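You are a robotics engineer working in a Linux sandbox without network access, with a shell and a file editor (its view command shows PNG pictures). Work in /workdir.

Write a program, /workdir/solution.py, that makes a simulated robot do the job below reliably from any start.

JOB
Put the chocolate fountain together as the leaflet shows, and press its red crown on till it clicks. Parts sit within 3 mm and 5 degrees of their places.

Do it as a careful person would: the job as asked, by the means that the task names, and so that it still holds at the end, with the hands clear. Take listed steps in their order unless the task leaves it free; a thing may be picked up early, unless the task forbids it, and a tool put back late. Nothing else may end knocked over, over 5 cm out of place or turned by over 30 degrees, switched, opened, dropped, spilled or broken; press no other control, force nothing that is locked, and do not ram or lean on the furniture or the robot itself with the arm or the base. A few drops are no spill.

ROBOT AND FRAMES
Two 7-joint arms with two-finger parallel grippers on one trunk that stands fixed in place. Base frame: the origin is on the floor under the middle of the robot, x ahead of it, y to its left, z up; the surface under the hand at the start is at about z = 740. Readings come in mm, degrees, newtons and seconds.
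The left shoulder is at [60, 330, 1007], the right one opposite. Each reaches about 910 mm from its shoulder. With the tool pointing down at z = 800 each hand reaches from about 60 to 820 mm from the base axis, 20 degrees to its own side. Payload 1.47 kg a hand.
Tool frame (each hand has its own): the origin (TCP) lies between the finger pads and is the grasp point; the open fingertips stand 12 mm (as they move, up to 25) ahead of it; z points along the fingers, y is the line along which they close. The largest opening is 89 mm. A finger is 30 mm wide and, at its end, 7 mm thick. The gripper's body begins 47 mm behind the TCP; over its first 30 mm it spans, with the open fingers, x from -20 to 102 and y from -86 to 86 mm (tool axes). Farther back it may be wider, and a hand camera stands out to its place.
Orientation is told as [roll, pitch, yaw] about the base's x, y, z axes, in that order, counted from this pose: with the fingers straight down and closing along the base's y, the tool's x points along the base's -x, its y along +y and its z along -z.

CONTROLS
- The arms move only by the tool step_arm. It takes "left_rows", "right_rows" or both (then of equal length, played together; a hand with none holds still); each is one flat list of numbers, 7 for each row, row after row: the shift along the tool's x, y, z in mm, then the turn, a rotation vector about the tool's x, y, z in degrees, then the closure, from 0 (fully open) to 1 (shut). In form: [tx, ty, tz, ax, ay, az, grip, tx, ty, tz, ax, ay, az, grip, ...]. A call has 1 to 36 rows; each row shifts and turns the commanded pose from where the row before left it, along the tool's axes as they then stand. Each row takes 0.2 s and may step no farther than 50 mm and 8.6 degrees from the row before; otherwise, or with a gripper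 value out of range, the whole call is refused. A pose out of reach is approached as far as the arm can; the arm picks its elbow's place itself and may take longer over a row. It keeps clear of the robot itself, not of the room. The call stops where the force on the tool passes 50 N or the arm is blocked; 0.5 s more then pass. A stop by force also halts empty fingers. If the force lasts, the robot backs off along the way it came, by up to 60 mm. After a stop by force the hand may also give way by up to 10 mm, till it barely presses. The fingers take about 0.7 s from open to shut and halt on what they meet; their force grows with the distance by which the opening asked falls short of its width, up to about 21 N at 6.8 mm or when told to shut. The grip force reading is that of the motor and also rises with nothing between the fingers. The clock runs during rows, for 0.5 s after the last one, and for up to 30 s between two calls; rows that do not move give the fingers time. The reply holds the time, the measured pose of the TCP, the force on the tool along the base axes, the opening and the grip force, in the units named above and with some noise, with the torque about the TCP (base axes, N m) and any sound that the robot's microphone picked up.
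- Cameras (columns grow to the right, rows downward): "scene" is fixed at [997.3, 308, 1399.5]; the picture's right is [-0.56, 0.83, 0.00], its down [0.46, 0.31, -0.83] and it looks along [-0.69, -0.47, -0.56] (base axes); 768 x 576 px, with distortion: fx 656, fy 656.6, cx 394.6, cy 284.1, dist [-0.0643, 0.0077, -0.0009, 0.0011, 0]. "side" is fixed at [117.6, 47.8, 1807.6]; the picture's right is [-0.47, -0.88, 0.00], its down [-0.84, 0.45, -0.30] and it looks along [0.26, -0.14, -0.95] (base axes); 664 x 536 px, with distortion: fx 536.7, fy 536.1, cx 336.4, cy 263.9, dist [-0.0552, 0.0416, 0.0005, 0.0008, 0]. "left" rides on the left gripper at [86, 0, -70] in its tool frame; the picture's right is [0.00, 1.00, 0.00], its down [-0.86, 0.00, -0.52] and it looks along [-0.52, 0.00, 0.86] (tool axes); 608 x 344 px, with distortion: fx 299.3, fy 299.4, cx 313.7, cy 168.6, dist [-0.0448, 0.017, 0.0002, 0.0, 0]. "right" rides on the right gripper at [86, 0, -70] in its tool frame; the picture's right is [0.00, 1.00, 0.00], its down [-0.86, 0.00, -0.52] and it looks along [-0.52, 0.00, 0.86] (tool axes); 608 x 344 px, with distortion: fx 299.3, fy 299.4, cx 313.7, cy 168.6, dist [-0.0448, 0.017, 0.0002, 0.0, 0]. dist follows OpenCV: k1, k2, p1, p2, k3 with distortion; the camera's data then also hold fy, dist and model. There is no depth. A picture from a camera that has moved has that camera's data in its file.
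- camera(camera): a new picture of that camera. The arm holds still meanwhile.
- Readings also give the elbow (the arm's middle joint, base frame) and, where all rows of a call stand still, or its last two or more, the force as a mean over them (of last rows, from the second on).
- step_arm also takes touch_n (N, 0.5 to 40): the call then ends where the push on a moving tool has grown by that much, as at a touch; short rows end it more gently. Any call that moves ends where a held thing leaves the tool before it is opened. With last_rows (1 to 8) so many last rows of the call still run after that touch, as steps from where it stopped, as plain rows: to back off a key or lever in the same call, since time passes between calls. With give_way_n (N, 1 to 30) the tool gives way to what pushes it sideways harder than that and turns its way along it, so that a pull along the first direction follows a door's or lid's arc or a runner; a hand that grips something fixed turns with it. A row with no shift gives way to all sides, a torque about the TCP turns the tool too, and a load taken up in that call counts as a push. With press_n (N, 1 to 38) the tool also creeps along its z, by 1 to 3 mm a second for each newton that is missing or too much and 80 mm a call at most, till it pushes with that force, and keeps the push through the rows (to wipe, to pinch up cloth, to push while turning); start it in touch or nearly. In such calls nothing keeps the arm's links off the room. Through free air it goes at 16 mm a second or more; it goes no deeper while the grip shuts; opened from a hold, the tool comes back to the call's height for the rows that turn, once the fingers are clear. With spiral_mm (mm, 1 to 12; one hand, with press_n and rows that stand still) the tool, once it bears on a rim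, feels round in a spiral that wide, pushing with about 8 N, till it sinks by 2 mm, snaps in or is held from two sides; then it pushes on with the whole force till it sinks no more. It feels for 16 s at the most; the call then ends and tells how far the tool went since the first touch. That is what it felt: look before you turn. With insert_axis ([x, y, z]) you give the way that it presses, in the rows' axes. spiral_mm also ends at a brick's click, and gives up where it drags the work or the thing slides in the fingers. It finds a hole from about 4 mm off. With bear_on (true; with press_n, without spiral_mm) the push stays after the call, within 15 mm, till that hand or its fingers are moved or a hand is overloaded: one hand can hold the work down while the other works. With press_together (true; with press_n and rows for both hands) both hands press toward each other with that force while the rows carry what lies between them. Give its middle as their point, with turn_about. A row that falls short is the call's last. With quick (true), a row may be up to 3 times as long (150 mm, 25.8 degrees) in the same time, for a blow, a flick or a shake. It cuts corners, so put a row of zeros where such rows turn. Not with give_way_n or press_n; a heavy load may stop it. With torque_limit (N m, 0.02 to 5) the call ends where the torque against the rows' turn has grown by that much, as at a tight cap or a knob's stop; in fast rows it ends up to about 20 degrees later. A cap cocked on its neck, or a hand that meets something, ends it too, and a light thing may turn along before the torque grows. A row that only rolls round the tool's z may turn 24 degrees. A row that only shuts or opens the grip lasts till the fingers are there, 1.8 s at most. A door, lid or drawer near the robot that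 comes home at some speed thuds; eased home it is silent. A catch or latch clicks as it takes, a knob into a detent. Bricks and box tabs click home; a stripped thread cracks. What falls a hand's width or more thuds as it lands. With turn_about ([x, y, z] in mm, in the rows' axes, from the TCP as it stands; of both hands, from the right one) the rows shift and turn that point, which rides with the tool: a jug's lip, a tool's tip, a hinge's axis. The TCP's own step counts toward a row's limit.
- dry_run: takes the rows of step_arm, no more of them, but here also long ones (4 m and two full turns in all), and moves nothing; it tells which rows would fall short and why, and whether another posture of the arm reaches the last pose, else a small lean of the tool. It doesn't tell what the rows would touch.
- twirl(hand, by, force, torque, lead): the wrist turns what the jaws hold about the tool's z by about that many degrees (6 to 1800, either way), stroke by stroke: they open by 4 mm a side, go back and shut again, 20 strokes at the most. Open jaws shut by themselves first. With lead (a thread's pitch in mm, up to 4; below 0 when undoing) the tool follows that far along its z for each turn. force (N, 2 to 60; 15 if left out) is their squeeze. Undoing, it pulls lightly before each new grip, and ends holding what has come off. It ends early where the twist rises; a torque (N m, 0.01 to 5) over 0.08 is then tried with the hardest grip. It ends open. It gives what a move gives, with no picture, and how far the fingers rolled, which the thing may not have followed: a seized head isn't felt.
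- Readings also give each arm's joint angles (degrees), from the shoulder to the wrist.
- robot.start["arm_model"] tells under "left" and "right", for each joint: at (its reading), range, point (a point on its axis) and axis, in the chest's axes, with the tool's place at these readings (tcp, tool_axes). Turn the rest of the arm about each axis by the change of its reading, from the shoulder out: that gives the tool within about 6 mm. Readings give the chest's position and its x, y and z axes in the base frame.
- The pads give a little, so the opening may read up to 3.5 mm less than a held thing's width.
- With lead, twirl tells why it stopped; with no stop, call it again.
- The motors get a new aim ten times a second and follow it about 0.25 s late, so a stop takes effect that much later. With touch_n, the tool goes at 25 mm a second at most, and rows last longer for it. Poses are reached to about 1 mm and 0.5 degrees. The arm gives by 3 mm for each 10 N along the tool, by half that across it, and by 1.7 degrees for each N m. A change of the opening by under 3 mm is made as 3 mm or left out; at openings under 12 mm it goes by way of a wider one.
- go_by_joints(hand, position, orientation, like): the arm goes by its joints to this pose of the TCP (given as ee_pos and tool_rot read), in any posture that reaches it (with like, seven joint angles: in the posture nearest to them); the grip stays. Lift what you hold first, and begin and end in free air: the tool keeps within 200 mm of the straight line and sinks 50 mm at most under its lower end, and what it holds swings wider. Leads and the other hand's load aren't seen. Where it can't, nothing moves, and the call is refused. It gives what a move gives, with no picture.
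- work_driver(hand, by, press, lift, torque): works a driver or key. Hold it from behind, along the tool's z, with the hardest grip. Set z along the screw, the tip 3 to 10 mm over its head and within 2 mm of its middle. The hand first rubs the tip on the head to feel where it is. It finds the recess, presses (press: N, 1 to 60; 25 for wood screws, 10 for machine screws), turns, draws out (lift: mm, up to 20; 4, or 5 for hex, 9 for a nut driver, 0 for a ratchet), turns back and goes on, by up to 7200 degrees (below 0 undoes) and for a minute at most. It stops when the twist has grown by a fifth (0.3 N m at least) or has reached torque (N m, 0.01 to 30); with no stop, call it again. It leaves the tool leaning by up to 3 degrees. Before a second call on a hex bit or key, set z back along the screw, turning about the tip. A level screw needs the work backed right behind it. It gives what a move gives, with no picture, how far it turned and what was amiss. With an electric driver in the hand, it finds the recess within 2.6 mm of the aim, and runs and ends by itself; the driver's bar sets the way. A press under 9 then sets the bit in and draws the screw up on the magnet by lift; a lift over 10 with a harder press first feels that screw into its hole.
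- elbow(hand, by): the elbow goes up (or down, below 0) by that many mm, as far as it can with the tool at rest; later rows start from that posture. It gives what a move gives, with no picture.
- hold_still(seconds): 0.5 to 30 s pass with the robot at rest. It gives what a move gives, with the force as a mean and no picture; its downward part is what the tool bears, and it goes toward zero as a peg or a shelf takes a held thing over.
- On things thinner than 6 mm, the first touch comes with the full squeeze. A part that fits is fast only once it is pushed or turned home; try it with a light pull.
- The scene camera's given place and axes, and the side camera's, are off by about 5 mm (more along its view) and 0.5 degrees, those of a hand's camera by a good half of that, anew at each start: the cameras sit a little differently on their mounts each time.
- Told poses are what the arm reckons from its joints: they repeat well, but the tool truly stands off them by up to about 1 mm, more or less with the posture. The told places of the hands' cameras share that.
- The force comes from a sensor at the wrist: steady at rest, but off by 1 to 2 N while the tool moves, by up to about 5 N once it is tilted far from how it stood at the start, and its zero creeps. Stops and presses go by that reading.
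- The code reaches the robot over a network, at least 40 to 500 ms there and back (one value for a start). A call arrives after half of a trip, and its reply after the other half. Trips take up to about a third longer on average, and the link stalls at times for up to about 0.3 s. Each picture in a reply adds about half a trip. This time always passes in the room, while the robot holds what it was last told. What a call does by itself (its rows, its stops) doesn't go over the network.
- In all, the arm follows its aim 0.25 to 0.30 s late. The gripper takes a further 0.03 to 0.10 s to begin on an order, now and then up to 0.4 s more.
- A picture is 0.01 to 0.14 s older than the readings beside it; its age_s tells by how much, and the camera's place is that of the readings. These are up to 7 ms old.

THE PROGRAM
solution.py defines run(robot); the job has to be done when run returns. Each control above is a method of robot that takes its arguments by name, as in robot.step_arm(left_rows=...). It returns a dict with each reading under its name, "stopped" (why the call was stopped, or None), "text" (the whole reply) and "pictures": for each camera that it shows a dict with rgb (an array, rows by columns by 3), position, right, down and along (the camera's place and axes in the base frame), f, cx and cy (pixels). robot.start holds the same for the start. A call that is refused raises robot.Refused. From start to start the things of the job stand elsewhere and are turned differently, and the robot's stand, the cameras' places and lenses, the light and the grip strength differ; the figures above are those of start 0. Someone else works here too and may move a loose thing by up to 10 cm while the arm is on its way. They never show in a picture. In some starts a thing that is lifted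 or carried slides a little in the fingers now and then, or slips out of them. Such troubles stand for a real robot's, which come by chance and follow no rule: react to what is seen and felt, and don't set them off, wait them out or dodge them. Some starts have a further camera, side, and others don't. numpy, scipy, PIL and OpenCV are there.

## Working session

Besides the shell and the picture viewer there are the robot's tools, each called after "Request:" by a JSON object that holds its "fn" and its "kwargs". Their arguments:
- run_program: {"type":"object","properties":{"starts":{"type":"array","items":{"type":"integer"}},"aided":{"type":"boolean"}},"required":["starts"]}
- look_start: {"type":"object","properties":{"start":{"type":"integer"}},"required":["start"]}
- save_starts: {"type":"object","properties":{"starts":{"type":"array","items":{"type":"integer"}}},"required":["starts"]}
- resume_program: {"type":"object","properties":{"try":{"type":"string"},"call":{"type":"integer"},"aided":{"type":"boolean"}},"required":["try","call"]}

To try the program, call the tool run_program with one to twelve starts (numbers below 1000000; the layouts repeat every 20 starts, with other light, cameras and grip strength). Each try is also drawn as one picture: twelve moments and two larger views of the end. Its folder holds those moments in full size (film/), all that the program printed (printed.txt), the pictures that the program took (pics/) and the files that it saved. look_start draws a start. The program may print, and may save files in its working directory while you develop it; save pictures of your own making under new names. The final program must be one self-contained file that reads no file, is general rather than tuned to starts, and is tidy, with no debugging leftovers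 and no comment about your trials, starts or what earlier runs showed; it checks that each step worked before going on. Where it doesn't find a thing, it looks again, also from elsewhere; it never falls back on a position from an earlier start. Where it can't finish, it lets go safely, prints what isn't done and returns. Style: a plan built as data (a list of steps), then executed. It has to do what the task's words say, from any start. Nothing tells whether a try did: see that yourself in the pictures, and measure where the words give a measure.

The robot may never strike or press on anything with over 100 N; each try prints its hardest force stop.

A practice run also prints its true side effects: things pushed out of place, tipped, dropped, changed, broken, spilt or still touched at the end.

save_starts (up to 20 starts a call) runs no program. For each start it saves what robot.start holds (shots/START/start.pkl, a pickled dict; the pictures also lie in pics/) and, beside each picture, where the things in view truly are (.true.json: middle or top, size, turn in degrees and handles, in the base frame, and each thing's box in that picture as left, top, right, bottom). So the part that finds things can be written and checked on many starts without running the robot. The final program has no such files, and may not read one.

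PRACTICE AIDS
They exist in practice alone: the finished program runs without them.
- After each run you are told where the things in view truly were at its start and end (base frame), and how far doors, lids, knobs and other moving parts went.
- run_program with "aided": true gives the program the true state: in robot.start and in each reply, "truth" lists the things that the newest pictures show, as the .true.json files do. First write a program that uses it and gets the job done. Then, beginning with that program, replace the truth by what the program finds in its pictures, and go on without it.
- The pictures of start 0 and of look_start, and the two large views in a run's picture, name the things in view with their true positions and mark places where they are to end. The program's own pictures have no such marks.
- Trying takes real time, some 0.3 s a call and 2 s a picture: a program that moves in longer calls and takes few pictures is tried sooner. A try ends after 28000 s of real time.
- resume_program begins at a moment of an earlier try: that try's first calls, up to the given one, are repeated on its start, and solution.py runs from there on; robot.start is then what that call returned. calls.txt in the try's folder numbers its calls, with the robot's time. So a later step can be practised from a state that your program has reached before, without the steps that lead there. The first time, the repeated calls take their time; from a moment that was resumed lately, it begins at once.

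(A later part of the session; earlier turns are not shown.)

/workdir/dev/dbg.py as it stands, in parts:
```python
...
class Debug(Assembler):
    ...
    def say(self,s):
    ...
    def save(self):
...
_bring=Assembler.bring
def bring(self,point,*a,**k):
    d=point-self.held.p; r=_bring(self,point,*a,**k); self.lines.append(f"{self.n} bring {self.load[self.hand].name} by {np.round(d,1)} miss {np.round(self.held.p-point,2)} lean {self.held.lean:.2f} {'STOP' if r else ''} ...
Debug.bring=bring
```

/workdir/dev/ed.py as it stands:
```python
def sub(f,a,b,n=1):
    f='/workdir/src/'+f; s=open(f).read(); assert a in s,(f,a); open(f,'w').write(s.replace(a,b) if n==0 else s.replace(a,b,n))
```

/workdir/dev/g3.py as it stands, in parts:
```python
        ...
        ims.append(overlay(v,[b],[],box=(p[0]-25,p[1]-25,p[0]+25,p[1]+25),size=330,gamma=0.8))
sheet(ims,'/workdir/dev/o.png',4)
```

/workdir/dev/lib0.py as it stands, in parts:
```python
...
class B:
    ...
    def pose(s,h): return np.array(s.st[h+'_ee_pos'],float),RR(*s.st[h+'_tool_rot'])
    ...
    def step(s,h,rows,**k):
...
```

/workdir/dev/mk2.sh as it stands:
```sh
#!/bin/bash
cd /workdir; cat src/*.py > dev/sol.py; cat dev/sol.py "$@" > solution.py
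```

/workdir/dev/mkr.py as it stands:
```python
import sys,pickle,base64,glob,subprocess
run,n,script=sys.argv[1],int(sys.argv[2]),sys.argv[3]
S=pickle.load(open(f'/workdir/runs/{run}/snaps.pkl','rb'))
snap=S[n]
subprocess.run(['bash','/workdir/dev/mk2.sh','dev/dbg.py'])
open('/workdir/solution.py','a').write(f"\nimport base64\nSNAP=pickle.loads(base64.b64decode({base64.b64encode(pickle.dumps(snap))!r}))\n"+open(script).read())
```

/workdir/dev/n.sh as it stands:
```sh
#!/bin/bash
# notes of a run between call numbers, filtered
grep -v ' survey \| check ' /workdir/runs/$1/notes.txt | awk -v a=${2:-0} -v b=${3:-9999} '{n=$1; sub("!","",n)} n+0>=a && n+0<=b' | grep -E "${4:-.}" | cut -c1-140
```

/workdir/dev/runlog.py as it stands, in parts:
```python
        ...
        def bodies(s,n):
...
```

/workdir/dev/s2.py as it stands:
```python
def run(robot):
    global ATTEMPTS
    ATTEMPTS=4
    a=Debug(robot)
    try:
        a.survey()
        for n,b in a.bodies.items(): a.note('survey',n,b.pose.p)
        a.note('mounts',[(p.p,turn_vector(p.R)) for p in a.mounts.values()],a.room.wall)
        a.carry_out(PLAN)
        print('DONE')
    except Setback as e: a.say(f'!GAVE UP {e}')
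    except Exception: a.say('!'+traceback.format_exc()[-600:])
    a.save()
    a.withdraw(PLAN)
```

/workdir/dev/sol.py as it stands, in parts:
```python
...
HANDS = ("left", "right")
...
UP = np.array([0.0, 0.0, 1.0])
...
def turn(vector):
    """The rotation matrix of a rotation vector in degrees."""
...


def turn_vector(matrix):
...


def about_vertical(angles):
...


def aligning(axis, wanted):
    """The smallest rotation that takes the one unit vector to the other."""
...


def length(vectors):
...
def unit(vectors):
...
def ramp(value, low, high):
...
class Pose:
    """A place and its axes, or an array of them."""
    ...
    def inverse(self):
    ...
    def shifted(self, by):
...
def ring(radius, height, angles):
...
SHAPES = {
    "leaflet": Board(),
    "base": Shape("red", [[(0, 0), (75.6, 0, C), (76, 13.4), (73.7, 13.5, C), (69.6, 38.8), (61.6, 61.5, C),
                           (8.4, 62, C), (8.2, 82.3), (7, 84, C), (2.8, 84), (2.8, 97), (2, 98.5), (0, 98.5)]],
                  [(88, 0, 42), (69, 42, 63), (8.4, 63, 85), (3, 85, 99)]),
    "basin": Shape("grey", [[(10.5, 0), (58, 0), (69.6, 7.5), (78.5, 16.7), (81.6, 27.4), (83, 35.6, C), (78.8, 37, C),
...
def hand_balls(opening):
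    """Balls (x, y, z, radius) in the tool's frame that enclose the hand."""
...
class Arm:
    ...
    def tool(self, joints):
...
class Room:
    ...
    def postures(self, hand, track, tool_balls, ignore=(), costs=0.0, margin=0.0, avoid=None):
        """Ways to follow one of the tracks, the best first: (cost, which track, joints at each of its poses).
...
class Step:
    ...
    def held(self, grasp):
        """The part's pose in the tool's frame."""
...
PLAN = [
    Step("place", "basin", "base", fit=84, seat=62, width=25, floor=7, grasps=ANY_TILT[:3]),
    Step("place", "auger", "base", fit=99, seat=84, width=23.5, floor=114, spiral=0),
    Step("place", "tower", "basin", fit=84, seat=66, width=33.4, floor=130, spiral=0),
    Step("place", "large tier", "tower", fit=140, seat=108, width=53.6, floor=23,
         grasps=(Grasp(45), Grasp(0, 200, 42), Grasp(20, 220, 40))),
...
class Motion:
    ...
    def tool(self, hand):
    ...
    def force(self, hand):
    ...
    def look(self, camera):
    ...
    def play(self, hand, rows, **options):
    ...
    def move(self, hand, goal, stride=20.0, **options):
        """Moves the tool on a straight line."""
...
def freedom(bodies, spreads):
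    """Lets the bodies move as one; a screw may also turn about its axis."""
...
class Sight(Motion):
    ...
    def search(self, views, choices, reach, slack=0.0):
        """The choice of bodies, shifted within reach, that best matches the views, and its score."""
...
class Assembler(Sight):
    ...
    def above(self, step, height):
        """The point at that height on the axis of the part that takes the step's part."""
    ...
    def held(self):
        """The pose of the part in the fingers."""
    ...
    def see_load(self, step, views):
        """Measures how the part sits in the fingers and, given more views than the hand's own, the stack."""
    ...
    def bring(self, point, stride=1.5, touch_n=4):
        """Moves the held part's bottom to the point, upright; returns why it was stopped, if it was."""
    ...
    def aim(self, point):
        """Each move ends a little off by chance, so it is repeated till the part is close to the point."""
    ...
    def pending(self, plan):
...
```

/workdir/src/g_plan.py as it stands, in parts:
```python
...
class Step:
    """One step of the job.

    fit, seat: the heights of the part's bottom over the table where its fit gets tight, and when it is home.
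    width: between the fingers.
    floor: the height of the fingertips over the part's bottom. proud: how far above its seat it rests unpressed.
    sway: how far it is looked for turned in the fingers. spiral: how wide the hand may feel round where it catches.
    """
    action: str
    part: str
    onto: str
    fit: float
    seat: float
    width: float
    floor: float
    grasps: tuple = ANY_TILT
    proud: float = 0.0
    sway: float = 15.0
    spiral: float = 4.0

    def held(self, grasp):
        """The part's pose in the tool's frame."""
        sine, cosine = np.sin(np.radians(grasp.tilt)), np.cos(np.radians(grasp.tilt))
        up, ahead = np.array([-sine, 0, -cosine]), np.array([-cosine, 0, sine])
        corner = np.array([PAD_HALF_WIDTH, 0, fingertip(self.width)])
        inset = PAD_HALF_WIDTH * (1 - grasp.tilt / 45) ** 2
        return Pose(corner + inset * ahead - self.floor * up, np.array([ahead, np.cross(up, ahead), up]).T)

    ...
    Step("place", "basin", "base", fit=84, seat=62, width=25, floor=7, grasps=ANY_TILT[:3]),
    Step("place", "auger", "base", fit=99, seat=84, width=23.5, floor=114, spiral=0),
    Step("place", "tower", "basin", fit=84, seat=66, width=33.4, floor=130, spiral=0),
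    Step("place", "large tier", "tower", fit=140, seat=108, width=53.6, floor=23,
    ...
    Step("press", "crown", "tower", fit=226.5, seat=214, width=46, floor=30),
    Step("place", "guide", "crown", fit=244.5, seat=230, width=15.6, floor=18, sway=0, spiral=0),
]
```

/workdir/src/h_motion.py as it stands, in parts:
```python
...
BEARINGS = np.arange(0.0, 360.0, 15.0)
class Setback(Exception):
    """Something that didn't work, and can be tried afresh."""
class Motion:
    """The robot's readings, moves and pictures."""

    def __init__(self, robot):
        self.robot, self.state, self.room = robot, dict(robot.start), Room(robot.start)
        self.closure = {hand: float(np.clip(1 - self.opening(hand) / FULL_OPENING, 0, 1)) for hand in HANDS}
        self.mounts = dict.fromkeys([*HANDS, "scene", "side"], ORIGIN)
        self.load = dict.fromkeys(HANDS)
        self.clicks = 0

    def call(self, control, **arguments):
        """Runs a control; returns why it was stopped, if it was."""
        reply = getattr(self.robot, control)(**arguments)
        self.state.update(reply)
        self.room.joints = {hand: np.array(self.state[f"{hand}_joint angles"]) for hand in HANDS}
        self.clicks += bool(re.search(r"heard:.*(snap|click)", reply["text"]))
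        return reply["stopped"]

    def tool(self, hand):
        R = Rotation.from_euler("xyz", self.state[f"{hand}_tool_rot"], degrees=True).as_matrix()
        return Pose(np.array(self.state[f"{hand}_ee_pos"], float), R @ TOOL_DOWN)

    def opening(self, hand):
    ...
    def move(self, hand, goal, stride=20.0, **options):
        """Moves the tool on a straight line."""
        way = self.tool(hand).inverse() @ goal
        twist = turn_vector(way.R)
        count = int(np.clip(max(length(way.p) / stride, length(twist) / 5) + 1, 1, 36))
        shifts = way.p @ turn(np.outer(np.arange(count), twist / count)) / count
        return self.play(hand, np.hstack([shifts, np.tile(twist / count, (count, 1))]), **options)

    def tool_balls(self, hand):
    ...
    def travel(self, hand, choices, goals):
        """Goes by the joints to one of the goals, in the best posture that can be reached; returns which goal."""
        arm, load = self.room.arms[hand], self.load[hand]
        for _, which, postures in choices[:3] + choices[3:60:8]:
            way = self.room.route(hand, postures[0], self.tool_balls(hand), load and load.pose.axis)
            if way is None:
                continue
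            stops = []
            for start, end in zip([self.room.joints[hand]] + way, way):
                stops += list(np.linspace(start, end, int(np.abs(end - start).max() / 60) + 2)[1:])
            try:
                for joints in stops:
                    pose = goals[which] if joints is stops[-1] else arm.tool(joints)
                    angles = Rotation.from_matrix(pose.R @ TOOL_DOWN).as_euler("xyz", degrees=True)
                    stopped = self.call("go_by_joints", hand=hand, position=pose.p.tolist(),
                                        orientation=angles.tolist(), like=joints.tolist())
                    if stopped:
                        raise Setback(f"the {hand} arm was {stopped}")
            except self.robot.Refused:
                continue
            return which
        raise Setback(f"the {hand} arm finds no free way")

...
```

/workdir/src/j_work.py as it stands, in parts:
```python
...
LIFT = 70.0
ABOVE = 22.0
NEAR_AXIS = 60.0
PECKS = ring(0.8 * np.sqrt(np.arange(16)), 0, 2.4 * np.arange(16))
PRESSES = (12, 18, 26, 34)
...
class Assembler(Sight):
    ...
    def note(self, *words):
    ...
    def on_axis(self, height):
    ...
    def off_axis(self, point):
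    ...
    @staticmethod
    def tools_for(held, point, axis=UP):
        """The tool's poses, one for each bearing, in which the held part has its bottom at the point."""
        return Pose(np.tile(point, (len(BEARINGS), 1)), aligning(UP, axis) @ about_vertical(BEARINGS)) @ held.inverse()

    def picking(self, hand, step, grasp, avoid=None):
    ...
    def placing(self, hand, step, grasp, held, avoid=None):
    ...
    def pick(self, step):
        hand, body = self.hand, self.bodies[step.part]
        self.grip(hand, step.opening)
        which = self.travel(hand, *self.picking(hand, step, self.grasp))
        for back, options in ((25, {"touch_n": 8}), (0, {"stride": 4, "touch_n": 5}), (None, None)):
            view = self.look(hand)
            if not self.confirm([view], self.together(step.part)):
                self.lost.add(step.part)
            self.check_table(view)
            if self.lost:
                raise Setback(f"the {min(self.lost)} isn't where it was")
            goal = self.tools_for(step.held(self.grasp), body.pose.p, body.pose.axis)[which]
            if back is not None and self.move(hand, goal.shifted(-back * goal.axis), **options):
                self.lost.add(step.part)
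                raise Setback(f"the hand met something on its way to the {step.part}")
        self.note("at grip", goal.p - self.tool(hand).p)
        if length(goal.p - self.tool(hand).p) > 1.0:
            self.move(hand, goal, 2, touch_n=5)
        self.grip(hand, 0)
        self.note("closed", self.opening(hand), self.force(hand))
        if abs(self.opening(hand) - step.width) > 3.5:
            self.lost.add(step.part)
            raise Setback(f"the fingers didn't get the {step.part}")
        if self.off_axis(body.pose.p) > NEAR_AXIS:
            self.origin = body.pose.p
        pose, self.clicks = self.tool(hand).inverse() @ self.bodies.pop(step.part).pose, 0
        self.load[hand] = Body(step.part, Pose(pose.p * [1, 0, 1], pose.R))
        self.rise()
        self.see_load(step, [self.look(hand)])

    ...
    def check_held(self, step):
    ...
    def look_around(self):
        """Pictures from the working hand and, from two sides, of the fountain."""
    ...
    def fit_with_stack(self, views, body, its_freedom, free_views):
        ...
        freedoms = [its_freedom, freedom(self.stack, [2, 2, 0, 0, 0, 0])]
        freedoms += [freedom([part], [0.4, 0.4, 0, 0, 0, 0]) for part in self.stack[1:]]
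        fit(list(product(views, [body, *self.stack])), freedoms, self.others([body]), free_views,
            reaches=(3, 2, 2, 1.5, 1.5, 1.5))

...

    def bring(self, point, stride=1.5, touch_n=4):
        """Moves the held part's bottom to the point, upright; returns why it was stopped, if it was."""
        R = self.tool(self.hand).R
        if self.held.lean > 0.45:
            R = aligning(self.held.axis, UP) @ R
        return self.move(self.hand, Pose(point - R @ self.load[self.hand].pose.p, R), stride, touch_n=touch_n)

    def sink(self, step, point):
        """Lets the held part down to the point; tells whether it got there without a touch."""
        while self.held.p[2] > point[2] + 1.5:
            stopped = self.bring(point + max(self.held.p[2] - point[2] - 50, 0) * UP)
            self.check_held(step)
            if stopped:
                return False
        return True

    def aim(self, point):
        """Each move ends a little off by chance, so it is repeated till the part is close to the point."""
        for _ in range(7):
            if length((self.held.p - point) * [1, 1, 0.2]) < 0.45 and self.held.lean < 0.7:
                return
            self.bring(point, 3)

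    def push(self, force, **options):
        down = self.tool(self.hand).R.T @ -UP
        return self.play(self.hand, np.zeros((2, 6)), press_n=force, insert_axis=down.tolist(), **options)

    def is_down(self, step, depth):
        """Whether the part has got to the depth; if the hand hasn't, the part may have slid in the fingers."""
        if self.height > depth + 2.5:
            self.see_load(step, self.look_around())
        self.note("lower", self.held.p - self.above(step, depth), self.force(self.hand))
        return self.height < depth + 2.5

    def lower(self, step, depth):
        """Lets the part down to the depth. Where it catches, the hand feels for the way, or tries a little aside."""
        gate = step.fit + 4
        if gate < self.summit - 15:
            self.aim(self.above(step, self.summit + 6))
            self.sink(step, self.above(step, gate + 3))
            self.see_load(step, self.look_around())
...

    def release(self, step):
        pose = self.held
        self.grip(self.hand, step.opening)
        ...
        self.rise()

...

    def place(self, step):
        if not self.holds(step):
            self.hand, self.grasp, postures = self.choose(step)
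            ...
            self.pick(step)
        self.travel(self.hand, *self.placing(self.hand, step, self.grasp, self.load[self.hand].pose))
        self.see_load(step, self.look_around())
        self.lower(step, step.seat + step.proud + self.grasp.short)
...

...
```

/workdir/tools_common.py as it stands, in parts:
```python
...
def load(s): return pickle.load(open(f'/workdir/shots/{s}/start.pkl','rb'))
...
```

```bash
cd /workdir && cat > dev/r3.py <<'EOF'
def probe(a,step,R=2.0):
    h=a.hand
    def wrench():
        a.play(h,np.zeros((4,6))); return np.r_[a.force(h),a.state[f'{h}_torque']]
    for ang in (0,90,180,270,45):
        t=a.tool(h); y=t.R[:,1]; x=unit(np.cross(y,UP)); d=R*(np.cos(np.radians(ang))*x+np.sin(np.radians(ang))*y)
        a.aim(a.above(step,step.fit+4)+d)
        w0=wrench()
        a.bring(a.above(step,step.fit-4)+d,0.6,2.0); w1=np.r_[a.force(h),a.state[f'{h}_torque']]-w0
        z=a.height
        a.play(h,np.zeros((6,6)),press_n=2.5,insert_axis=(t.R.T@-UP).tolist()); w2=np.r_[a.force(h),a.state[f'{h}_torque']]-w0
        w3=wrench()-w0
        def show(w):
            m=w[3:]*1000-np.cross(a.held.p-a.tool(h).p,w[:3]); c=np.cross(UP,m)/max(w[2],.3)
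            return f"F {w[2]:.1f} M {np.round(w[3:],3).tolist()} at ({c@x:.0f},{c@y:.0f})"
        z2=a.height
        a.move(h,a.tool(h).shifted(8*UP))
        a.see_load(step,[a.look(h)])
        print(ang,f'z {z:.1f} {z2:.1f}',show(w1),'|',show(w2),'|',show(w3),f'lean {a.held.lean:.1f}')
def run(robot):
    a=Debug(robot,SNAP)
    try: probe(a,a.pending(PLAN)[0])
    except Exception: a.say('!'+traceback.format_exc()[-600:])
    print(a.state['text'][:900])
    a.save()
EOF
python dev/mkr.py 023_start42 246 dev/r3.py
```

```text
(no output)
```

Request:
{"fn": "resume_program", "kwargs": {"try": "023_start42", "call": 246, "aided": true}}

```text
start 42: the program ran to its end; ended at 448 s after 42 calls; force stops 0; side effects: fountain small is still touched; picture: runs/027_start42/film.png
truly, at the start (base frame, mm): fountain base middle [432.0, -3.0, 789.0], turned 8.0 degrees; fountain basin middle [418.0, 217.0, 758.0], turned -94.0 degrees; fountain auger middle [634.0, 236.0, 827.0], turned -118.0 degrees; fountain tower middle [738.0, 177.0, 820.0], turned -46.0 degrees; large fountain tier middle [405.0, -175.0, 757.0], turned -90.0 degrees; middle fountain tier middle [379.0, -327.0, 755.0], turned -74.0 degrees; small fountain tier middle [633.0, -356.0, 754.0], turned -44.0 degrees; auger guide middle [533.0, -196.0, 756.0], turned -126.0 degrees; fountain crown middle [614.0, -221.0, 755.0], turned 98.0 degrees; drying peg middle [634.0, 236.0, 752.0], turned -118.0 degrees
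truly, at the end (base frame, mm): fountain base middle [432.0, -3.0, 789.0], turned 8.0 degrees; fountain basin middle [431.0, -3.0, 821.0], turned -124.0 degrees; fountain auger middle [432.0, -3.0, 901.0], turned -157.0 degrees; fountain tower middle [431.0, -4.0, 886.0], turned -91.0 degrees; large fountain tier middle [431.0, -3.0, 865.0], turned -90.0 degrees; middle fountain tier middle [432.0, -4.0, 898.0], turned -46.0 degrees; small fountain tier middle [430.0, -2.0, 973.0], turned 1.0 degrees; auger guide middle [533.0, -196.0, 756.0], turned -126.0 degrees; fountain crown middle [614.0, -221.0, 755.0], turned 98.0 degrees; drying peg middle [633.0, 236.0, 752.0], turned -118.0 degrees
0 z 212.2 212.2 F 0.4 M [-0.01, -0.03, 0.0] at (22,-86) | F 0.6 M [0.0, -0.01, 0.0] at (9,-14) | F 0.2 M [-0.01, 0.0, 0.0] at (-22,-28) lean 0.4
90 z 212.3 212.3 F 0.4 M [-0.02, -0.08, 0.01] at (69,-237) | F 2.8 M [0.01, -0.07, 0.01] at (17,-24) | F 2.8 M [0.01, -0.06, 0.01] at (15,-20) lean 0.3
180 z 212.3 212.3 F 0.4 M [0.01, 0.01, 0.0] at (10,34) | F 2.8 M [0.07, -0.01, 0.0] at (25,7) | F 3.0 M [0.06, -0.02, 0.01] at (23,1) lean 0.0
270 z 212.5 212.5 F 0.8 M [0.04, 0.02, 0.0] at (39,63) | F 1.1 M [0.01, 0.02, 0.01] at (-6,30) | F 0.7 M [0.03, 0.03, 0.0] at (20,74) lean 0.1
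45 z 212.6 212.5 F 0.4 M [-0.03, -0.01, 0.01] at (-50,-81) | F 2.8 M [-0.05, -0.03, 0.01] at (-10,-23) | F 2.7 M [-0.03, 0.0, 0.01] at (-10,-8) lean 0.1
taken
```

```bash
cd /workdir && grep -H -E "slipped|left the fingers|left the|STOP .*(held|lost|left)" runs/*/notes.txt | cut -c1-190; grep -c "" runs/*/notes.txt | wc -l; grep -H -E "slide " runs/*/notes.txt | python3 -c "
import sys,re
for l in sys.stdin:
    v=[float(x) for x in re.search(r'\[(.*)\]',l).group(1).split()]
    if sum(x*x for x in v)>9: print(l.strip()[5:110])
"
```

```text
runs/013_start22/notes.txt:!94 step_arm STOP stopped in row 3 (left hand): the force on the tool passed its limit at 50 N (the readings are from after the 
runs/016_start21/notes.txt:!402 step_arm STOP stopped in row 2 (right hand): it sank and bears again, or is held from two sides; the commanded pose is now t
runs/016_start22/notes.txt:!186 step_arm STOP stopped in row 2 (right hand): it sank and bears again, or is held from two sides; the commanded pose is now t
runs/016_start22/notes.txt:!222 step_arm STOP stopped in row 2 (right hand): it sank and bears again, or is held from two sides; the commanded pose is now t
runs/016_start22/notes.txt:!250 step_arm STOP stopped in row 2 (right hand): it sank and bears again, or is held from two sides; the commanded pose is now t
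runs/016_start22/notes.txt:!325 step_arm STOP stopped in row 2 (right hand): it sank and bears again, or is held from two sides; the commanded pose is now t
runs/016_start22/notes.txt:!379 step_arm STOP stopped in row 2 (right hand): it sank and bears again, or is held from two sides; the commanded pose is now t
runs/016_start27/notes.txt:!171 step_arm STOP stopped in row 2 (right hand): it sank and bears again, or is held from two sides; the commanded pose is now t
runs/018_start25/notes.txt:!199 step_arm STOP stopped in row 8 (right hand): the held thing left the tool; the commanded pose is now the measured one
runs/018_start25/notes.txt:!200 RECOVER the small tier has left the fingers
runs/018_start25/notes.txt:201 316s slipped small tier [514.2 -135.5 794.5]
runs/019_start36/notes.txt:!253 step_arm STOP stopped in row 3 (right hand): the held thing left the tool; the commanded pose is now the measured one
runs/019_start39/notes.txt:!268 step_arm STOP stopped in row 2 (right hand): the held thing left the tool; the commanded pose is now the measured one
runs/023_start41/notes.txt:!65 go_by_joints STOP stopped (left hand): the held thing left the tool; the commanded pose is now the measured one
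runs/023_start41/notes.txt:!65 RECOVER the left arm was stopped (left hand): the held thing left the tool; the commanded pose is now the measured one
runs/023_start41/notes.txt:66 144s slipped basin [433.3 103.7 870.3]
runs/023_start41/notes.txt:!180 step_arm STOP stopped in row 6 (right hand): the held thing left the tool; the commanded pose is now the measured one
runs/023_start41/notes.txt:!182 RECOVER the large tier has left the fingers
runs/023_start41/notes.txt:183 346s slipped large tier [321.3 -204.6 810.4]
runs/023_start41/notes.txt:!230 go_by_joints STOP stopped (right hand): the held thing left the tool; the commanded pose is now the measured one
runs/023_start41/notes.txt:!230 RECOVER the right arm was stopped (right hand): the held thing left the tool; the commanded pose is now the measured one
runs/023_start41/notes.txt:231 439s slipped middle tier [501.0 -296.9 922.6]
runs/023_start44/notes.txt:!193 step_arm STOP stopped in row 5 (right hand): the held thing left the tool; the commanded pose is now the measured one
runs/023_start44/notes.txt:!195 RECOVER the middle tier has left the fingers
runs/023_start44/notes.txt:196 327s slipped middle tier [351.7 -429.6 809.9]
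runs/023_start49/notes.txt:!59 step_arm STOP stopped in row 6 (left hand): the held thing left the tool; the commanded pose is now the measured one
runs/023_start49/notes.txt:!61 RECOVER the basin has left the fingers
runs/023_start49/notes.txt:62 116s slipped basin [384.8 220.1 809.8]
runs/023_start49/notes.txt:!210 step_arm STOP stopped in row 5 (right hand): the held thing left the tool; the commanded pose is now the measured one
runs/023_start49/notes.txt:!212 RECOVER the middle tier has left the fingers
runs/023_start49/notes.txt:213 337s slipped middle tier [496.4 -321.3 809.7]
runs/023_start49/notes.txt:!228 go_by_joints STOP stopped (right hand): the held thing left the tool; the commanded pose is now the measured one
runs/023_start49/notes.txt:!228 RECOVER the right arm was stopped (right hand): the held thing left the tool; the commanded pose is now the measured one
runs/023_start49/notes.txt:229 361s slipped middle tier [609.9 -175.9 957.0]
30
019_start36/notes.txt:234 452s slide crown [0.94 -4.1 1.6]
020_start39/notes.txt:199 346s slide small tier [-0.72 1.3 -3.7]
023_start41/notes.txt:202 376s slide large tier [0.05 0.79 -3.5]
023_start43/notes.txt:117 199s slide tower [-0.44 -0.09 -6.6]
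```

```bash
cd /workdir && dev/n.sh 023_start42 91 112; python3 - <<'EOF'
import json,glob
f=sorted(glob.glob('/workdir/shots/*/pics/*.true.json'))[0]
print(json.dumps(json.load(open(f)))[:900])
EOF
```

```text
91 159s slide auger [-0.01 -0.15 0.03]
91 159s find stack 0.66 [0.70 0.00 0.00]
91 159s stack base [431.7 -2.2 740.0] ([1.8 0.25 -0.04] [1.3 0.60 0.60]) err [-0.35 0.76]
91 159s load auger 0.37 0.10 err [-0.62 0.36 -0.21] tilt 0
92 bring auger by [  0.4  -0.7 -17.8] miss [-0.8 -0.7  0.6] lean 0.14 
93 bring auger by [ 0.8  0.7 -0.6] miss [ 0.6  0.4 -0.8] lean 0.14 
94 bring auger by [-0.6 -0.4  0.8] miss [-0.9 -0.2  0.4] lean 0.14 
95 bring auger by [ 0.9  0.2 -0.4] miss [ 0.3 -0.5  0.4] lean 0.14 
96 bring auger by [-0.3  0.5 -0.4] miss [ 0.6  0.3 -0.7] lean 0.14 
97 bring auger by [-0.6 -0.3  0.7] miss [-0.7 -0.3  0.2] lean 0.14 
98 bring auger by [ 0.7  0.3 -0.2] miss [0.6 0.6 0.2] lean 0.14 
99 bring auger by [ -0.6  -0.6 -21.2] miss [0.4 0.  1.8] lean 0.14 
100 bring auger by [-0.4 -0.  -1.8] miss [ 0.4 -0.   1.8] lean 0.09 
101 bring auger by [-0.4  0.  -1.8] miss [0.5 0.  1.8] lean 0.18 
102 bring auger by [-0.5 -0.  -1.8] miss [ 0.6 -0.1  1.7] lean 0.22 
103 bring auger by [-0.6  0.1 -1.7] miss [ 0.8 -0.3  1.7] lean 0.29 
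104 bring auger by [-0.8  0.3 -1.7] miss [ 0.6 -0.4  1.6] lean 0.41 
105 bring auger by [-0.6  0.4 -1.6] miss [ 0.9 -0.6  1.6] lean 0.55 
106 bring auger by [-0.9  0.6 -1.6] miss [ 1.  -0.8  1.6] lean 0.32 
107 bring auger by [-1.   0.8 -1.6] miss [ 1.1 -0.9  1.6] lean 0.46 
108 bring auger by [-1.1  0.9 -1.6] miss [ 0.7 -0.9  1.6] lean 0.37 
109 bring auger by [-0.7  0.9 -1.6] miss [ 0.8 -1.   1.6] lean 0.57 
110 bring auger by [-0.8  1.  -1.6] miss [ 0.6 -0.8  1.5] lean 0.35 
110 184s lower [0.59 -0.83 -0.51] [0.20 0.30 26.3]
111 bring auger by [-0.6  0.8  0.5] miss [ 0.3 -1.1 -0.6] lean 0.52 
{"time_s": 0.0, "things": [{"name": "fountain base", "centre": [365.0, -89.0, 789.0], "size": [152.0, 152.0, 99.0], "yaw": -93.0, "tilt": 0, "foot_top_z": [740.0, 839.0], "box": [139, -12, 306, 63]}, {"name": "fountain basin", "centre": [281.0, 154.0, 758.0], "size": [163.0, 159.0, 37.0], "yaw": 74.0, "tilt": 0, "foot_top_z": [740.0, 777.0]}, {"name": "fountain auger", "centre": [594.0, 72.0, 827.0], "size": [24.0, 24.0, 154.0], "yaw": -89.0, "tilt": 0, "foot_top_z": [750.0, 904.0], "box": [363, 172, 405, 273]}, {"name": "fountain tower", "centre": [518.0, -37.0, 820.0], "size": [52.0, 49.0, 160.0], "yaw": 116.0, "tilt": 0, "foot_top_z": [740.0, 900.0], "box": [253, 103, 309, 219]}, {"name": "large fountain tier", "centre": [315.0, -249.0, 757.0], "size": [124.0, 118.0, 34.0], "yaw": -88.0, "tilt": 0, "foot_top_z": [740.0, 774.0], "box": [58, -10, 90, -6]}, {"name": "middle fountain tier
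```

```bash
cd /workdir && cp -r src src_v1 && cat > /tmp/e1.py <<'EOF'
import sys; sys.path.insert(0,'/workdir/dev')
from ed import sub
H='/workdir/src/h_motion.py'; J='/workdir/src/j_work.py'; G='/workdir/src/g_plan.py'
sub(H,'''    """The robot's readings, moves and pictures."""
''','''    """The robot's readings, moves and pictures. orders: the tools' commanded poses, from which the rows count."""
''')
sub(H,'''        self.load = dict.fromkeys(HANDS)
''','''        self.orders = {hand: self.tool(hand) for hand in HANDS}
        self.load = dict.fromkeys(HANDS)
''')
sub(H,'''        self.clicks += bool(re.search(r"heard:.*(snap|click)", reply["text"]))
        return reply["stopped"]
''','''        self.clicks += bool(re.search(r"heard:.*(snap|click)", reply["text"]))
        return reply["stopped"]

    def note_order(self, hand, pose):
        """Keeps the pose that was asked for; a stop, which gives None, leaves the measured one in its place."""
        self.orders[hand] = pose if pose and length(pose.p - self.tool(hand).p) < 5 else self.tool(hand)
''')
sub(H,'''        way = self.tool(hand).inverse() @ goal
        twist = turn_vector(way.R)
        count = int(np.clip(max(length(way.p) / stride, length(twist) / 5) + 1, 1, 36))
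        shifts = way.p @ turn(np.outer(np.arange(count), twist / count)) / count
        return self.play(hand, np.hstack([shifts, np.tile(twist / count, (count, 1))]), **options)
''','''        way, stopped = self.orders[hand].inverse() @ goal, None
        twist = turn_vector(way.R)
        count = int(max(length(way.p) / stride, length(twist) / 5)) + 1
        shifts = way.p @ turn(np.outer(np.arange(count), twist / count)) / count
        for rows in np.array_split(np.hstack([shifts, np.tile(twist / count, (count, 1))]), (count + 35) // 36):
            stopped = stopped or self.play(hand, rows, **options)
        self.note_order(hand, None if stopped else goal)
        return stopped
''')
sub(H,'''        """Moves the tool on a straight line."""''','''        """Moves the tool on a straight line; returns why it was stopped, if it was."""''')
sub(H,'''                stops += list(np.linspace(start, end, int(np.abs(end - start).max() / 60) + 2)[1:])
''','''                count = max(np.abs(end - start).max() / 60, length(arm.tool(end).p - arm.tool(start).p) / 50 if load else 0)
                stops += list(np.linspace(start, end, int(count) + 2)[1:])
''')
sub(H,'''                    if stopped:
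                        raise Setback(f"the {hand} arm was {stopped}")
''','''                    self.note_order(hand, None if stopped else pose)
                    if stopped:
                        raise Setback(f"the {hand} arm was {stopped}")
''')
sub(G,'''    sway: how far it is looked for turned in the fingers. spiral: how wide the hand may feel round where it catches.
''','''    sway: how far it is looked for turned in the fingers. nests: whether it goes into its bearer, and not over it.
''')
sub(G,"    spiral: float = 4.0\n","    nests: bool = False\n")
sub(G,"floor=114, spiral=0)","floor=114)")
sub(G,"floor=130, spiral=0)","floor=130)")
sub(G,"sway=0, spiral=0)","sway=0, nests=True)")
sub(J,"PECKS = ring(0.8 * np.sqrt(np.arange(16)), 0, 2.4 * np.arange(16))","PECKS = ring(0.3 * np.sqrt(np.arange(20)), 0, 2.4 * np.arange(20))")
s=open(J).read()
a=s.index("    def bring(self"); b=s.index("    def release(self")
s=s[:a]+'''    def bring(self, point, stride=1.5, touch_n=4):
        """Moves the held part's bottom to the point, upright; tells whether it got there without a touch."""
        held, R = self.load[self.hand].pose, self.orders[self.hand].R
        R = aligning(R @ held.axis, UP) @ R
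        return not self.move(self.hand, Pose(point - R @ held.p, R), stride, touch_n=touch_n)

    def push(self, force):
        down = self.tool(self.hand).R.T @ -UP
        self.play(self.hand, np.zeros((8, 6)), press_n=force, insert_axis=down.tolist())
        self.note_order(self.hand, None)

    def torque(self):
        """The torque about the held part's bottom, in N mm."""
        lever = self.held.p - self.tool(self.hand).p
        return 1000 * np.array(self.state[f"{self.hand}_torque"]) - np.cross(lever, self.force(self.hand))

    def feel(self, step):
        """Rests the caught part on what it has met, and lifts it off; the torque tells which way it has to go."""
        self.push(3)
        resting = self.torque()
        self.move(self.hand, self.tool(self.hand).shifted(3 * UP))
        self.play(self.hand, np.zeros((3, 6)))
        way = np.cross(UP, resting - self.torque())
        self.note("feel", way, self.height - 3)
        return unit(way) * (-1 if step.nests else 1) * (length(way) > 25)

    def lower(self, step, depth):
        """Lets the part down to the depth. Where it catches, it is tried again a little to the side that is felt."""
        gate, aside = step.fit, np.zeros(3)
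        if gate < self.summit - 20:
            self.bring(self.above(step, self.summit + 6), 3)
            if not self.bring(self.above(step, gate + 8)):
                gate = self.height
            self.see_load(step, self.look_around())
        for count, peck in enumerate(PECKS, 1):
            self.bring(self.above(step, gate + 3) + aside + peck, 3)
            self.note("gate", self.held.p - self.above(step, gate), aside + peck, self.orders[self.hand].p - self.tool(self.hand).p)
            if self.bring(self.above(step, gate - 4) + aside + peck, 0.5, 2) and self.height < gate - 2.5:
                self.bring(self.above(step, depth - 2) + aside + peck)
            self.check_held(step)
            if self.height > depth + 2.5 and abs(self.height - gate) > 2.5:
                self.see_load(step, self.look_around())
                aside = np.zeros(3)
            self.note("lower", self.held.p - self.above(step, depth), self.force(self.hand))
            if self.height < depth + 2.5:
                return
            aside = aside + 0.7 * self.feel(step)
            gate = self.height - 3
            if count % 5 == 0:
                self.move(self.hand, self.tool(self.hand).shifted(12 * UP), 3, touch_n=4)
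                self.see_load(step, self.look_around())
                aside = np.zeros(3)
        raise Setback(f"the {step.part} won't go down")

'''+s[b:]
open(J,'w').write(s)
sub(J,'''        for back, options in ((25, {"touch_n": 8}), (0, {"stride": 4, "touch_n": 5}), (None, None)):
''','''        for back, stride, touch_n in ((25, 20, 8), (0, 4, 5), (0, 2, 5)):
''')
sub(J,'''            if back is not None and self.move(hand, goal.shifted(-back * goal.axis), **options):
''','''            if self.move(hand, goal.shifted(-back * goal.axis), stride, touch_n=touch_n):
''')
sub(J,'''        if length(goal.p - self.tool(hand).p) > 1.0:
            self.move(hand, goal, 2, touch_n=5)
''','')
sub(J,'''        freedoms += [freedom([part], [0.4, 0.4, 0, 0, 0, 0]) for part in self.stack[1:]]
''','''        freedoms += [freedom(self.stack[k:], [0.4, 0.4, 0, 0, 0, 0]) for k in range(1, len(self.stack))]
''')
sub(J,'''    def place(self, step):
''','''    def carry(self, step):
        """Takes the held part low over the table to a free spot beside the fountain, and from there up and over it."""
        hand, held, shape = self.hand, self.load[self.hand].pose, SHAPES[step.part]
        spots = self.on_axis(LIFT + 10) + ring(self.stack[0].shape.radius + shape.radius + 30, 0, np.radians(BEARINGS))
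        costs = length(spots - self.held.p) / 4 + 60 * (spots[:, 0] < 270)
        for body in self.bodies.values():
            if body not in self.stack and body.name != "leaflet":
                costs += 30 * ramp(length((spots - body.middle)[:, :2]) - body.shape.radius - shape.radius, 10, -20)
        best = np.argsort(costs)[:3]
        high, low = self.summit + ABOVE, step.seat + self.grasp.short
        points = [spots[best], spots[best] + (high - LIFT - 10) * UP, [self.on_axis(high)] * 3, [self.on_axis(low)] * 3]
        track = [self.tools_for(held, np.array(stage)) for stage in points]
        ignore = [part.name for part in self.stack]
        ways = self.room.postures(hand, track, hand_balls(step.opening), ignore, np.repeat(costs[best], len(BEARINGS)))
        direct = self.placing(hand, step, self.grasp, held)
        self.note("carry", ways[0][0] if ways else None, direct[0][0][0] if direct[0] else None, self.off_axis(self.held.p))
        if not ways or self.height > high - 30:
            self.travel(hand, *direct)
            return
        which = self.travel(hand, ways, track[0])
        for poses in track[1:3]:
            if self.move(hand, poses[which]):
                raise Setback(f"the {step.part} didn't get over the fountain")

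    def place(self, step):
''')
sub(J,'''        self.travel(self.hand, *self.placing(self.hand, step, self.grasp, self.load[self.hand].pose))
''','''        self.carry(step)
''')
sub(J,'''    def tools_for(held, point, axis=UP):
        """The tool's poses, one for each bearing, in which the held part has its bottom at the point."""
        return Pose(np.tile(point, (len(BEARINGS), 1)), aligning(UP, axis) @ about_vertical(BEARINGS)) @ held.inverse()
''','''    def tools_for(held, points, axis=UP):
        """The tool's poses, for each point one for each bearing, in which the held part has its bottom there."""
        points = np.atleast_2d(points)
        R = aligning(UP, axis) @ about_vertical(np.tile(BEARINGS, len(points)))
        return Pose(np.repeat(points, len(BEARINGS), 0), R) @ held.inverse()
''')
sub('/workdir/dev/dbg.py','''def bring(self,point,*a,**k):
    d=point-self.held.p; r=_bring(self,point,*a,**k); self.lines.append(f"{self.n} bring {self.load[self.hand].name} by {np.round(d,1)} miss {np.round(self.held.p-point,2)} lean {self.held.lean:.2f} {'STOP' if r else ''}"); return r''',
'''def bring(self,point,*a,**k):
    d=point-self.held.p; r=_bring(self,point,*a,**k); self.lines.append(f"{self.n} bring {self.load[self.hand].name} by {np.round(d,1)} miss {np.round(self.held.p-point,2)} lean {self.held.lean:.2f} {'' if r else 'STOP'}"); return r''')
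EOF
python /tmp/e1.py && bash dev/mk2.sh dev/dbg.py dev/s2.py && python -c "import solution"
```

```text
Traceback (most recent call last):
  File "/tmp/e1.py", line 4, in <module>
    sub(H,'''    """The robot's readings, moves and pictures."""
    ~~~^^^^^^^^^^^^^^^^^^^^^^^^^^^^^^^^^^^^^^^^^^^^^^^^^^^^^^^^^
  File "/workdir/dev/ed.py", line 2, in sub
    f='/workdir/src/'+f; s=open(f).read(); assert a in s,(f,a); open(f,'w').write(s.replace(a,b) if n==0 else s.replace(a,b,n))
                           ~~~~^^^
FileNotFoundError: [Errno 2] No such file or directory: '/workdir/src//workdir/src/h_motion.py'
```

Request:
{"fn": "run_program", "kwargs": {"starts": [42,44], "aided": true}}

```text
start 42: the program ran to its end; ended at 26 s after 13 calls; force stops 0; side effects: none; picture: runs/028_start42/film.png
truly, at the start (base frame, mm): fountain base middle [432.0, -3.0, 789.0], turned 8.0 degrees; fountain basin middle [418.0, 217.0, 758.0], turned -94.0 degrees; fountain auger middle [634.0, 236.0, 827.0], turned -118.0 degrees; fountain tower middle [738.0, 177.0, 820.0], turned -46.0 degrees; large fountain tier middle [405.0, -175.0, 757.0], turned -90.0 degrees; middle fountain tier middle [379.0, -327.0, 755.0], turned -74.0 degrees; small fountain tier middle [633.0, -356.0, 754.0], turned -44.0 degrees; auger guide middle [533.0, -196.0, 756.0], turned -126.0 degrees; fountain crown middle [614.0, -221.0, 755.0], turned 98.0 degrees; drying peg middle [634.0, 236.0, 752.0], turned -118.0 degrees
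truly, at the end (base frame, mm): fountain base middle [432.0, -3.0, 789.0], turned 8.0 degrees; fountain basin middle [418.0, 217.0, 758.0], turned -94.0 degrees; fountain auger middle [634.0, 236.0, 827.0], turned -118.0 degrees; fountain tower middle [738.0, 177.0, 820.0], turned -46.0 degrees; large fountain tier middle [405.0, -175.0, 757.0], turned -90.0 degrees; middle fountain tier middle [379.0, -327.0, 755.0], turned -74.0 degrees; small fountain tier middle [633.0, -356.0, 754.0], turned -44.0 degrees; auger guide middle [533.0, -196.0, 756.0], turned -126.0 degrees; fountain crown middle [614.0, -221.0, 755.0], turned 98.0 degrees; drying peg middle [634.0, 236.0, 752.0], turned -118.0 degrees; fountain leaflet middle [828.0, -148.0, 873.0], turned -85.0 degrees
!Traceback (most recent call last):
  File "solution.py", line 1564, in run
    try: probe(a,a.pending(PLAN)[0])
         ~~~~~^^^^^^^^^^^^^^^^^^^^^^
  File "solution.py", line 1560, in probe
    a.see_load(step,[a.look(h)])
    ~~~~~~~~~~^^^^^^^^^^^^^^^^^^
  File "solution.py", line 1281, in see_load
    self.check_held(step)
    ~~~~~~~~~~~~~~~^^^^^^
  File "solution.py", line 1253, in check_held
    raise Setback(f"the {step.part} has left the fingers")
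<run_path>.Setback: the small tier has left the fingers

taken

start 44: the program ran to its end; ended at 29 s after 13 calls; force stops 0; side effects: none; picture: runs/028_start44/film.png
truly, at the start (base frame, mm): fountain base middle [479.0, -39.0, 789.0], turned 16.0 degrees; fountain basin middle [416.0, 223.0, 758.0], turned 37.0 degrees; fountain auger middle [609.0, 181.0, 827.0], turned -84.0 degrees; fountain tower middle [651.0, 65.0, 820.0], turned -74.0 degrees; large fountain tier middle [403.0, -264.0, 757.0], turned -82.0 degrees; middle fountain tier middle [352.0, -430.0, 755.0], turned -46.0 degrees; small fountain tier middle [550.0, -215.0, 754.0], turned -172.0 degrees; auger guide middle [532.0, -342.0, 756.0], turned 132.0 degrees; fountain crown middle [616.0, -334.0, 755.0], turned -19.0 degrees; drying peg middle [609.0, 181.0, 752.0], turned -84.0 degrees
truly, at the end (base frame, mm): fountain base middle [479.0, -39.0, 789.0], turned 16.0 degrees; fountain basin middle [416.0, 223.0, 758.0], turned 37.0 degrees; fountain auger middle [609.0, 181.0, 827.0], turned -84.0 degrees; fountain tower middle [651.0, 65.0, 820.0], turned -74.0 degrees; large fountain tier middle [403.0, -264.0, 757.0], turned -82.0 degrees; middle fountain tier middle [352.0, -430.0, 755.0], turned -46.0 degrees; small fountain tier middle [550.0, -215.0, 754.0], turned -172.0 degrees; auger guide middle [532.0, -342.0, 756.0], turned 132.0 degrees; fountain crown middle [616.0, -334.0, 755.0], turned -19.0 degrees; drying peg middle [609.0, 181.0, 752.0], turned -84.0 degrees
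!Traceback (most recent call last):
  File "solution.py", line 1564, in run
    try: probe(a,a.pending(PLAN)[0])
         ~~~~~^^^^^^^^^^^^^^^^^^^^^^
  File "solution.py", line 1560, in probe
    a.see_load(step,[a.look(h)])
    ~~~~~~~~~~^^^^^^^^^^^^^^^^^^
  File "solution.py", line 1281, in see_load
    self.check_held(step)
    ~~~~~~~~~~~~~~~^^^^^^
  File "solution.py", line 1253, in check_held
    raise Setback(f"the {step.part} has left the fingers")
<run_path>.Setback: the small tier has left the fingers

taken
```

```bash
cd /workdir && cat > dev/ed.py <<'EOF'
import os
def sub(f,a,b,n=1):
    f=os.path.join('/workdir/src',f); s=open(f).read(); assert a in s,(f,a); open(f,'w').write(s.replace(a,b) if n==0 else s.replace(a,b,n))
EOF
python /tmp/e1.py && bash dev/mk2.sh dev/dbg.py dev/s2.py && python -c "import solution" && echo BUILT
```

```text
BUILT
```

Request:
{"fn": "run_program", "kwargs": {"starts": [42,44,46], "aided": true}}

```text
start 42: the program ran to its end; ended at 572 s after 347 calls; force stops 0; side effects: none; picture: runs/029_start42/film.png
truly, at the start (base frame, mm): fountain base middle [432.0, -3.0, 789.0], turned 8.0 degrees; fountain basin middle [418.0, 217.0, 758.0], turned -94.0 degrees; fountain auger middle [634.0, 236.0, 827.0], turned -118.0 degrees; fountain tower middle [738.0, 177.0, 820.0], turned -46.0 degrees; large fountain tier middle [405.0, -175.0, 757.0], turned -90.0 degrees; middle fountain tier middle [379.0, -327.0, 755.0], turned -74.0 degrees; small fountain tier middle [633.0, -356.0, 754.0], turned -44.0 degrees; auger guide middle [533.0, -196.0, 756.0], turned -126.0 degrees; fountain crown middle [614.0, -221.0, 755.0], turned 98.0 degrees; drying peg middle [634.0, 236.0, 752.0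], turned -118.0 degrees
truly, at the end (base frame, mm): fountain base middle [432.0, -3.0, 789.0], turned 8.0 degrees; fountain basin middle [431.0, -3.0, 821.0], turned -94.0 degrees; fountain auger middle [431.0, -3.0, 901.0], turned -141.0 degrees; fountain tower middle [431.0, -3.0, 886.0], turned -75.0 degrees; large fountain tier middle [432.0, -3.0, 865.0], turned -75.0 degrees; middle fountain tier middle [431.0, -3.0, 898.0], turned -28.0 degrees; small fountain tier middle [432.0, -3.0, 932.0], turned -44.0 degrees; auger guide middle [431.0, -3.0, 987.0], turned -111.0 degrees; fountain crown middle [431.0, -3.0, 969.0], turned 109.0 degrees; drying peg middle [634.0, 236.0, 752.0], turned -118.0 degrees
DONE

start 44: the program ran to its end; ended at 567 s after 337 calls; force stops 0; side effects: none; picture: runs/029_start44/film.png
truly, at the start (base frame, mm): fountain base middle [479.0, -39.0, 789.0], turned 16.0 degrees; fountain basin middle [416.0, 223.0, 758.0], turned 37.0 degrees; fountain auger middle [609.0, 181.0, 827.0], turned -84.0 degrees; fountain tower middle [651.0, 65.0, 820.0], turned -74.0 degrees; large fountain tier middle [403.0, -264.0, 757.0], turned -82.0 degrees; middle fountain tier middle [352.0, -430.0, 755.0], turned -46.0 degrees; small fountain tier middle [550.0, -215.0, 754.0], turned -172.0 degrees; auger guide middle [532.0, -342.0, 756.0], turned 132.0 degrees; fountain crown middle [616.0, -334.0, 755.0], turned -19.0 degrees; drying peg middle [609.0, 181.0, 752.0], turned -84.0 degrees
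truly, at the end (base frame, mm): fountain base middle [566.0, -38.0, 789.0], turned 20.0 degrees; fountain basin middle [566.0, -38.0, 821.0], turned 19.0 degrees; fountain auger middle [566.0, -38.0, 901.0], turned -100.0 degrees; fountain tower middle [565.0, -38.0, 886.0], turned -55.0 degrees; large fountain tier middle [565.0, -38.0, 865.0], turned -146.0 degrees; middle fountain tier middle [565.0, -38.0, 898.0], turned -1.0 degrees; small fountain tier middle [565.0, -38.0, 932.0], turned -169.0 degrees; auger guide middle [566.0, -39.0, 987.0], turned 168.0 degrees; fountain crown middle [565.0, -38.0, 969.0], turned 9.0 degrees; drying peg middle [609.0, 181.0, 752.0], turned -84.0 degrees; fountain leaflet middle [798.0, -277.0, 873.0], turned -88.0 degrees
!37 MOVED base [479.0, -39.0, 789.0] -> [565.0, -38.0, 789.0] tilt 0
DONE

start 46: the program ran to its end; ended at 355 s after 130 calls; force stops 0; side effects: none; picture: runs/029_start46/film.png
truly, at the start (base frame, mm): fountain base middle [386.0, -51.0, 789.0], turned 87.0 degrees; fountain basin middle [372.0, 148.0, 758.0], turned 82.0 degrees; fountain auger middle [577.0, 163.0, 827.0], turned -117.0 degrees; fountain tower middle [482.0, -249.0, 820.0], turned -60.0 degrees; large fountain tier middle [327.0, -221.0, 757.0], turned -92.0 degrees; middle fountain tier middle [347.0, -461.0, 755.0], turned -14.0 degrees; small fountain tier middle [589.0, 17.0, 754.0], turned 19.0 degrees; auger guide middle [549.0, -365.0, 756.0], turned -13.0 degrees; fountain crown middle [308.0, -348.0, 755.0], turned -111.0 degrees; drying peg middle [577.0, 163.0, 752.0], turned -117.0 degrees
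truly, at the end (base frame, mm): fountain base middle [463.0, -115.0, 789.0], turned 87.0 degrees; fountain basin middle [373.0, 148.0, 758.0], turned 144.0 degrees; fountain auger middle [577.0, 163.0, 827.0], turned -117.0 degrees; fountain tower middle [482.0, -249.0, 820.0], turned -60.0 degrees; large fountain tier middle [327.0, -221.0, 757.0], turned -92.0 degrees; middle fountain tier middle [347.0, -461.0, 755.0], turned -14.0 degrees; small fountain tier middle [589.0, 17.0, 754.0], turned 19.0 degrees; auger guide middle [549.0, -365.0, 756.0], turned -13.0 degrees; fountain crown middle [308.0, -348.0, 755.0], turned -111.0 degrees; drying peg middle [577.0, 163.0, 752.0], turned -117.0 degrees; fountain leaflet middle [774.0, -263.0, 873.0], turned -95.0 degrees
!31 MOVED base [386.0, -51.0, 789.0] -> [463.0, -115.0, 789.0] tilt 0
Trying again: the left arm finds no free way.
Trying again: the left arm finds no free way.
Trying again: the left arm finds no free way.
Trying again: the left arm finds no free way.
!GAVE UP 4 attempts to place the basin have failed
```

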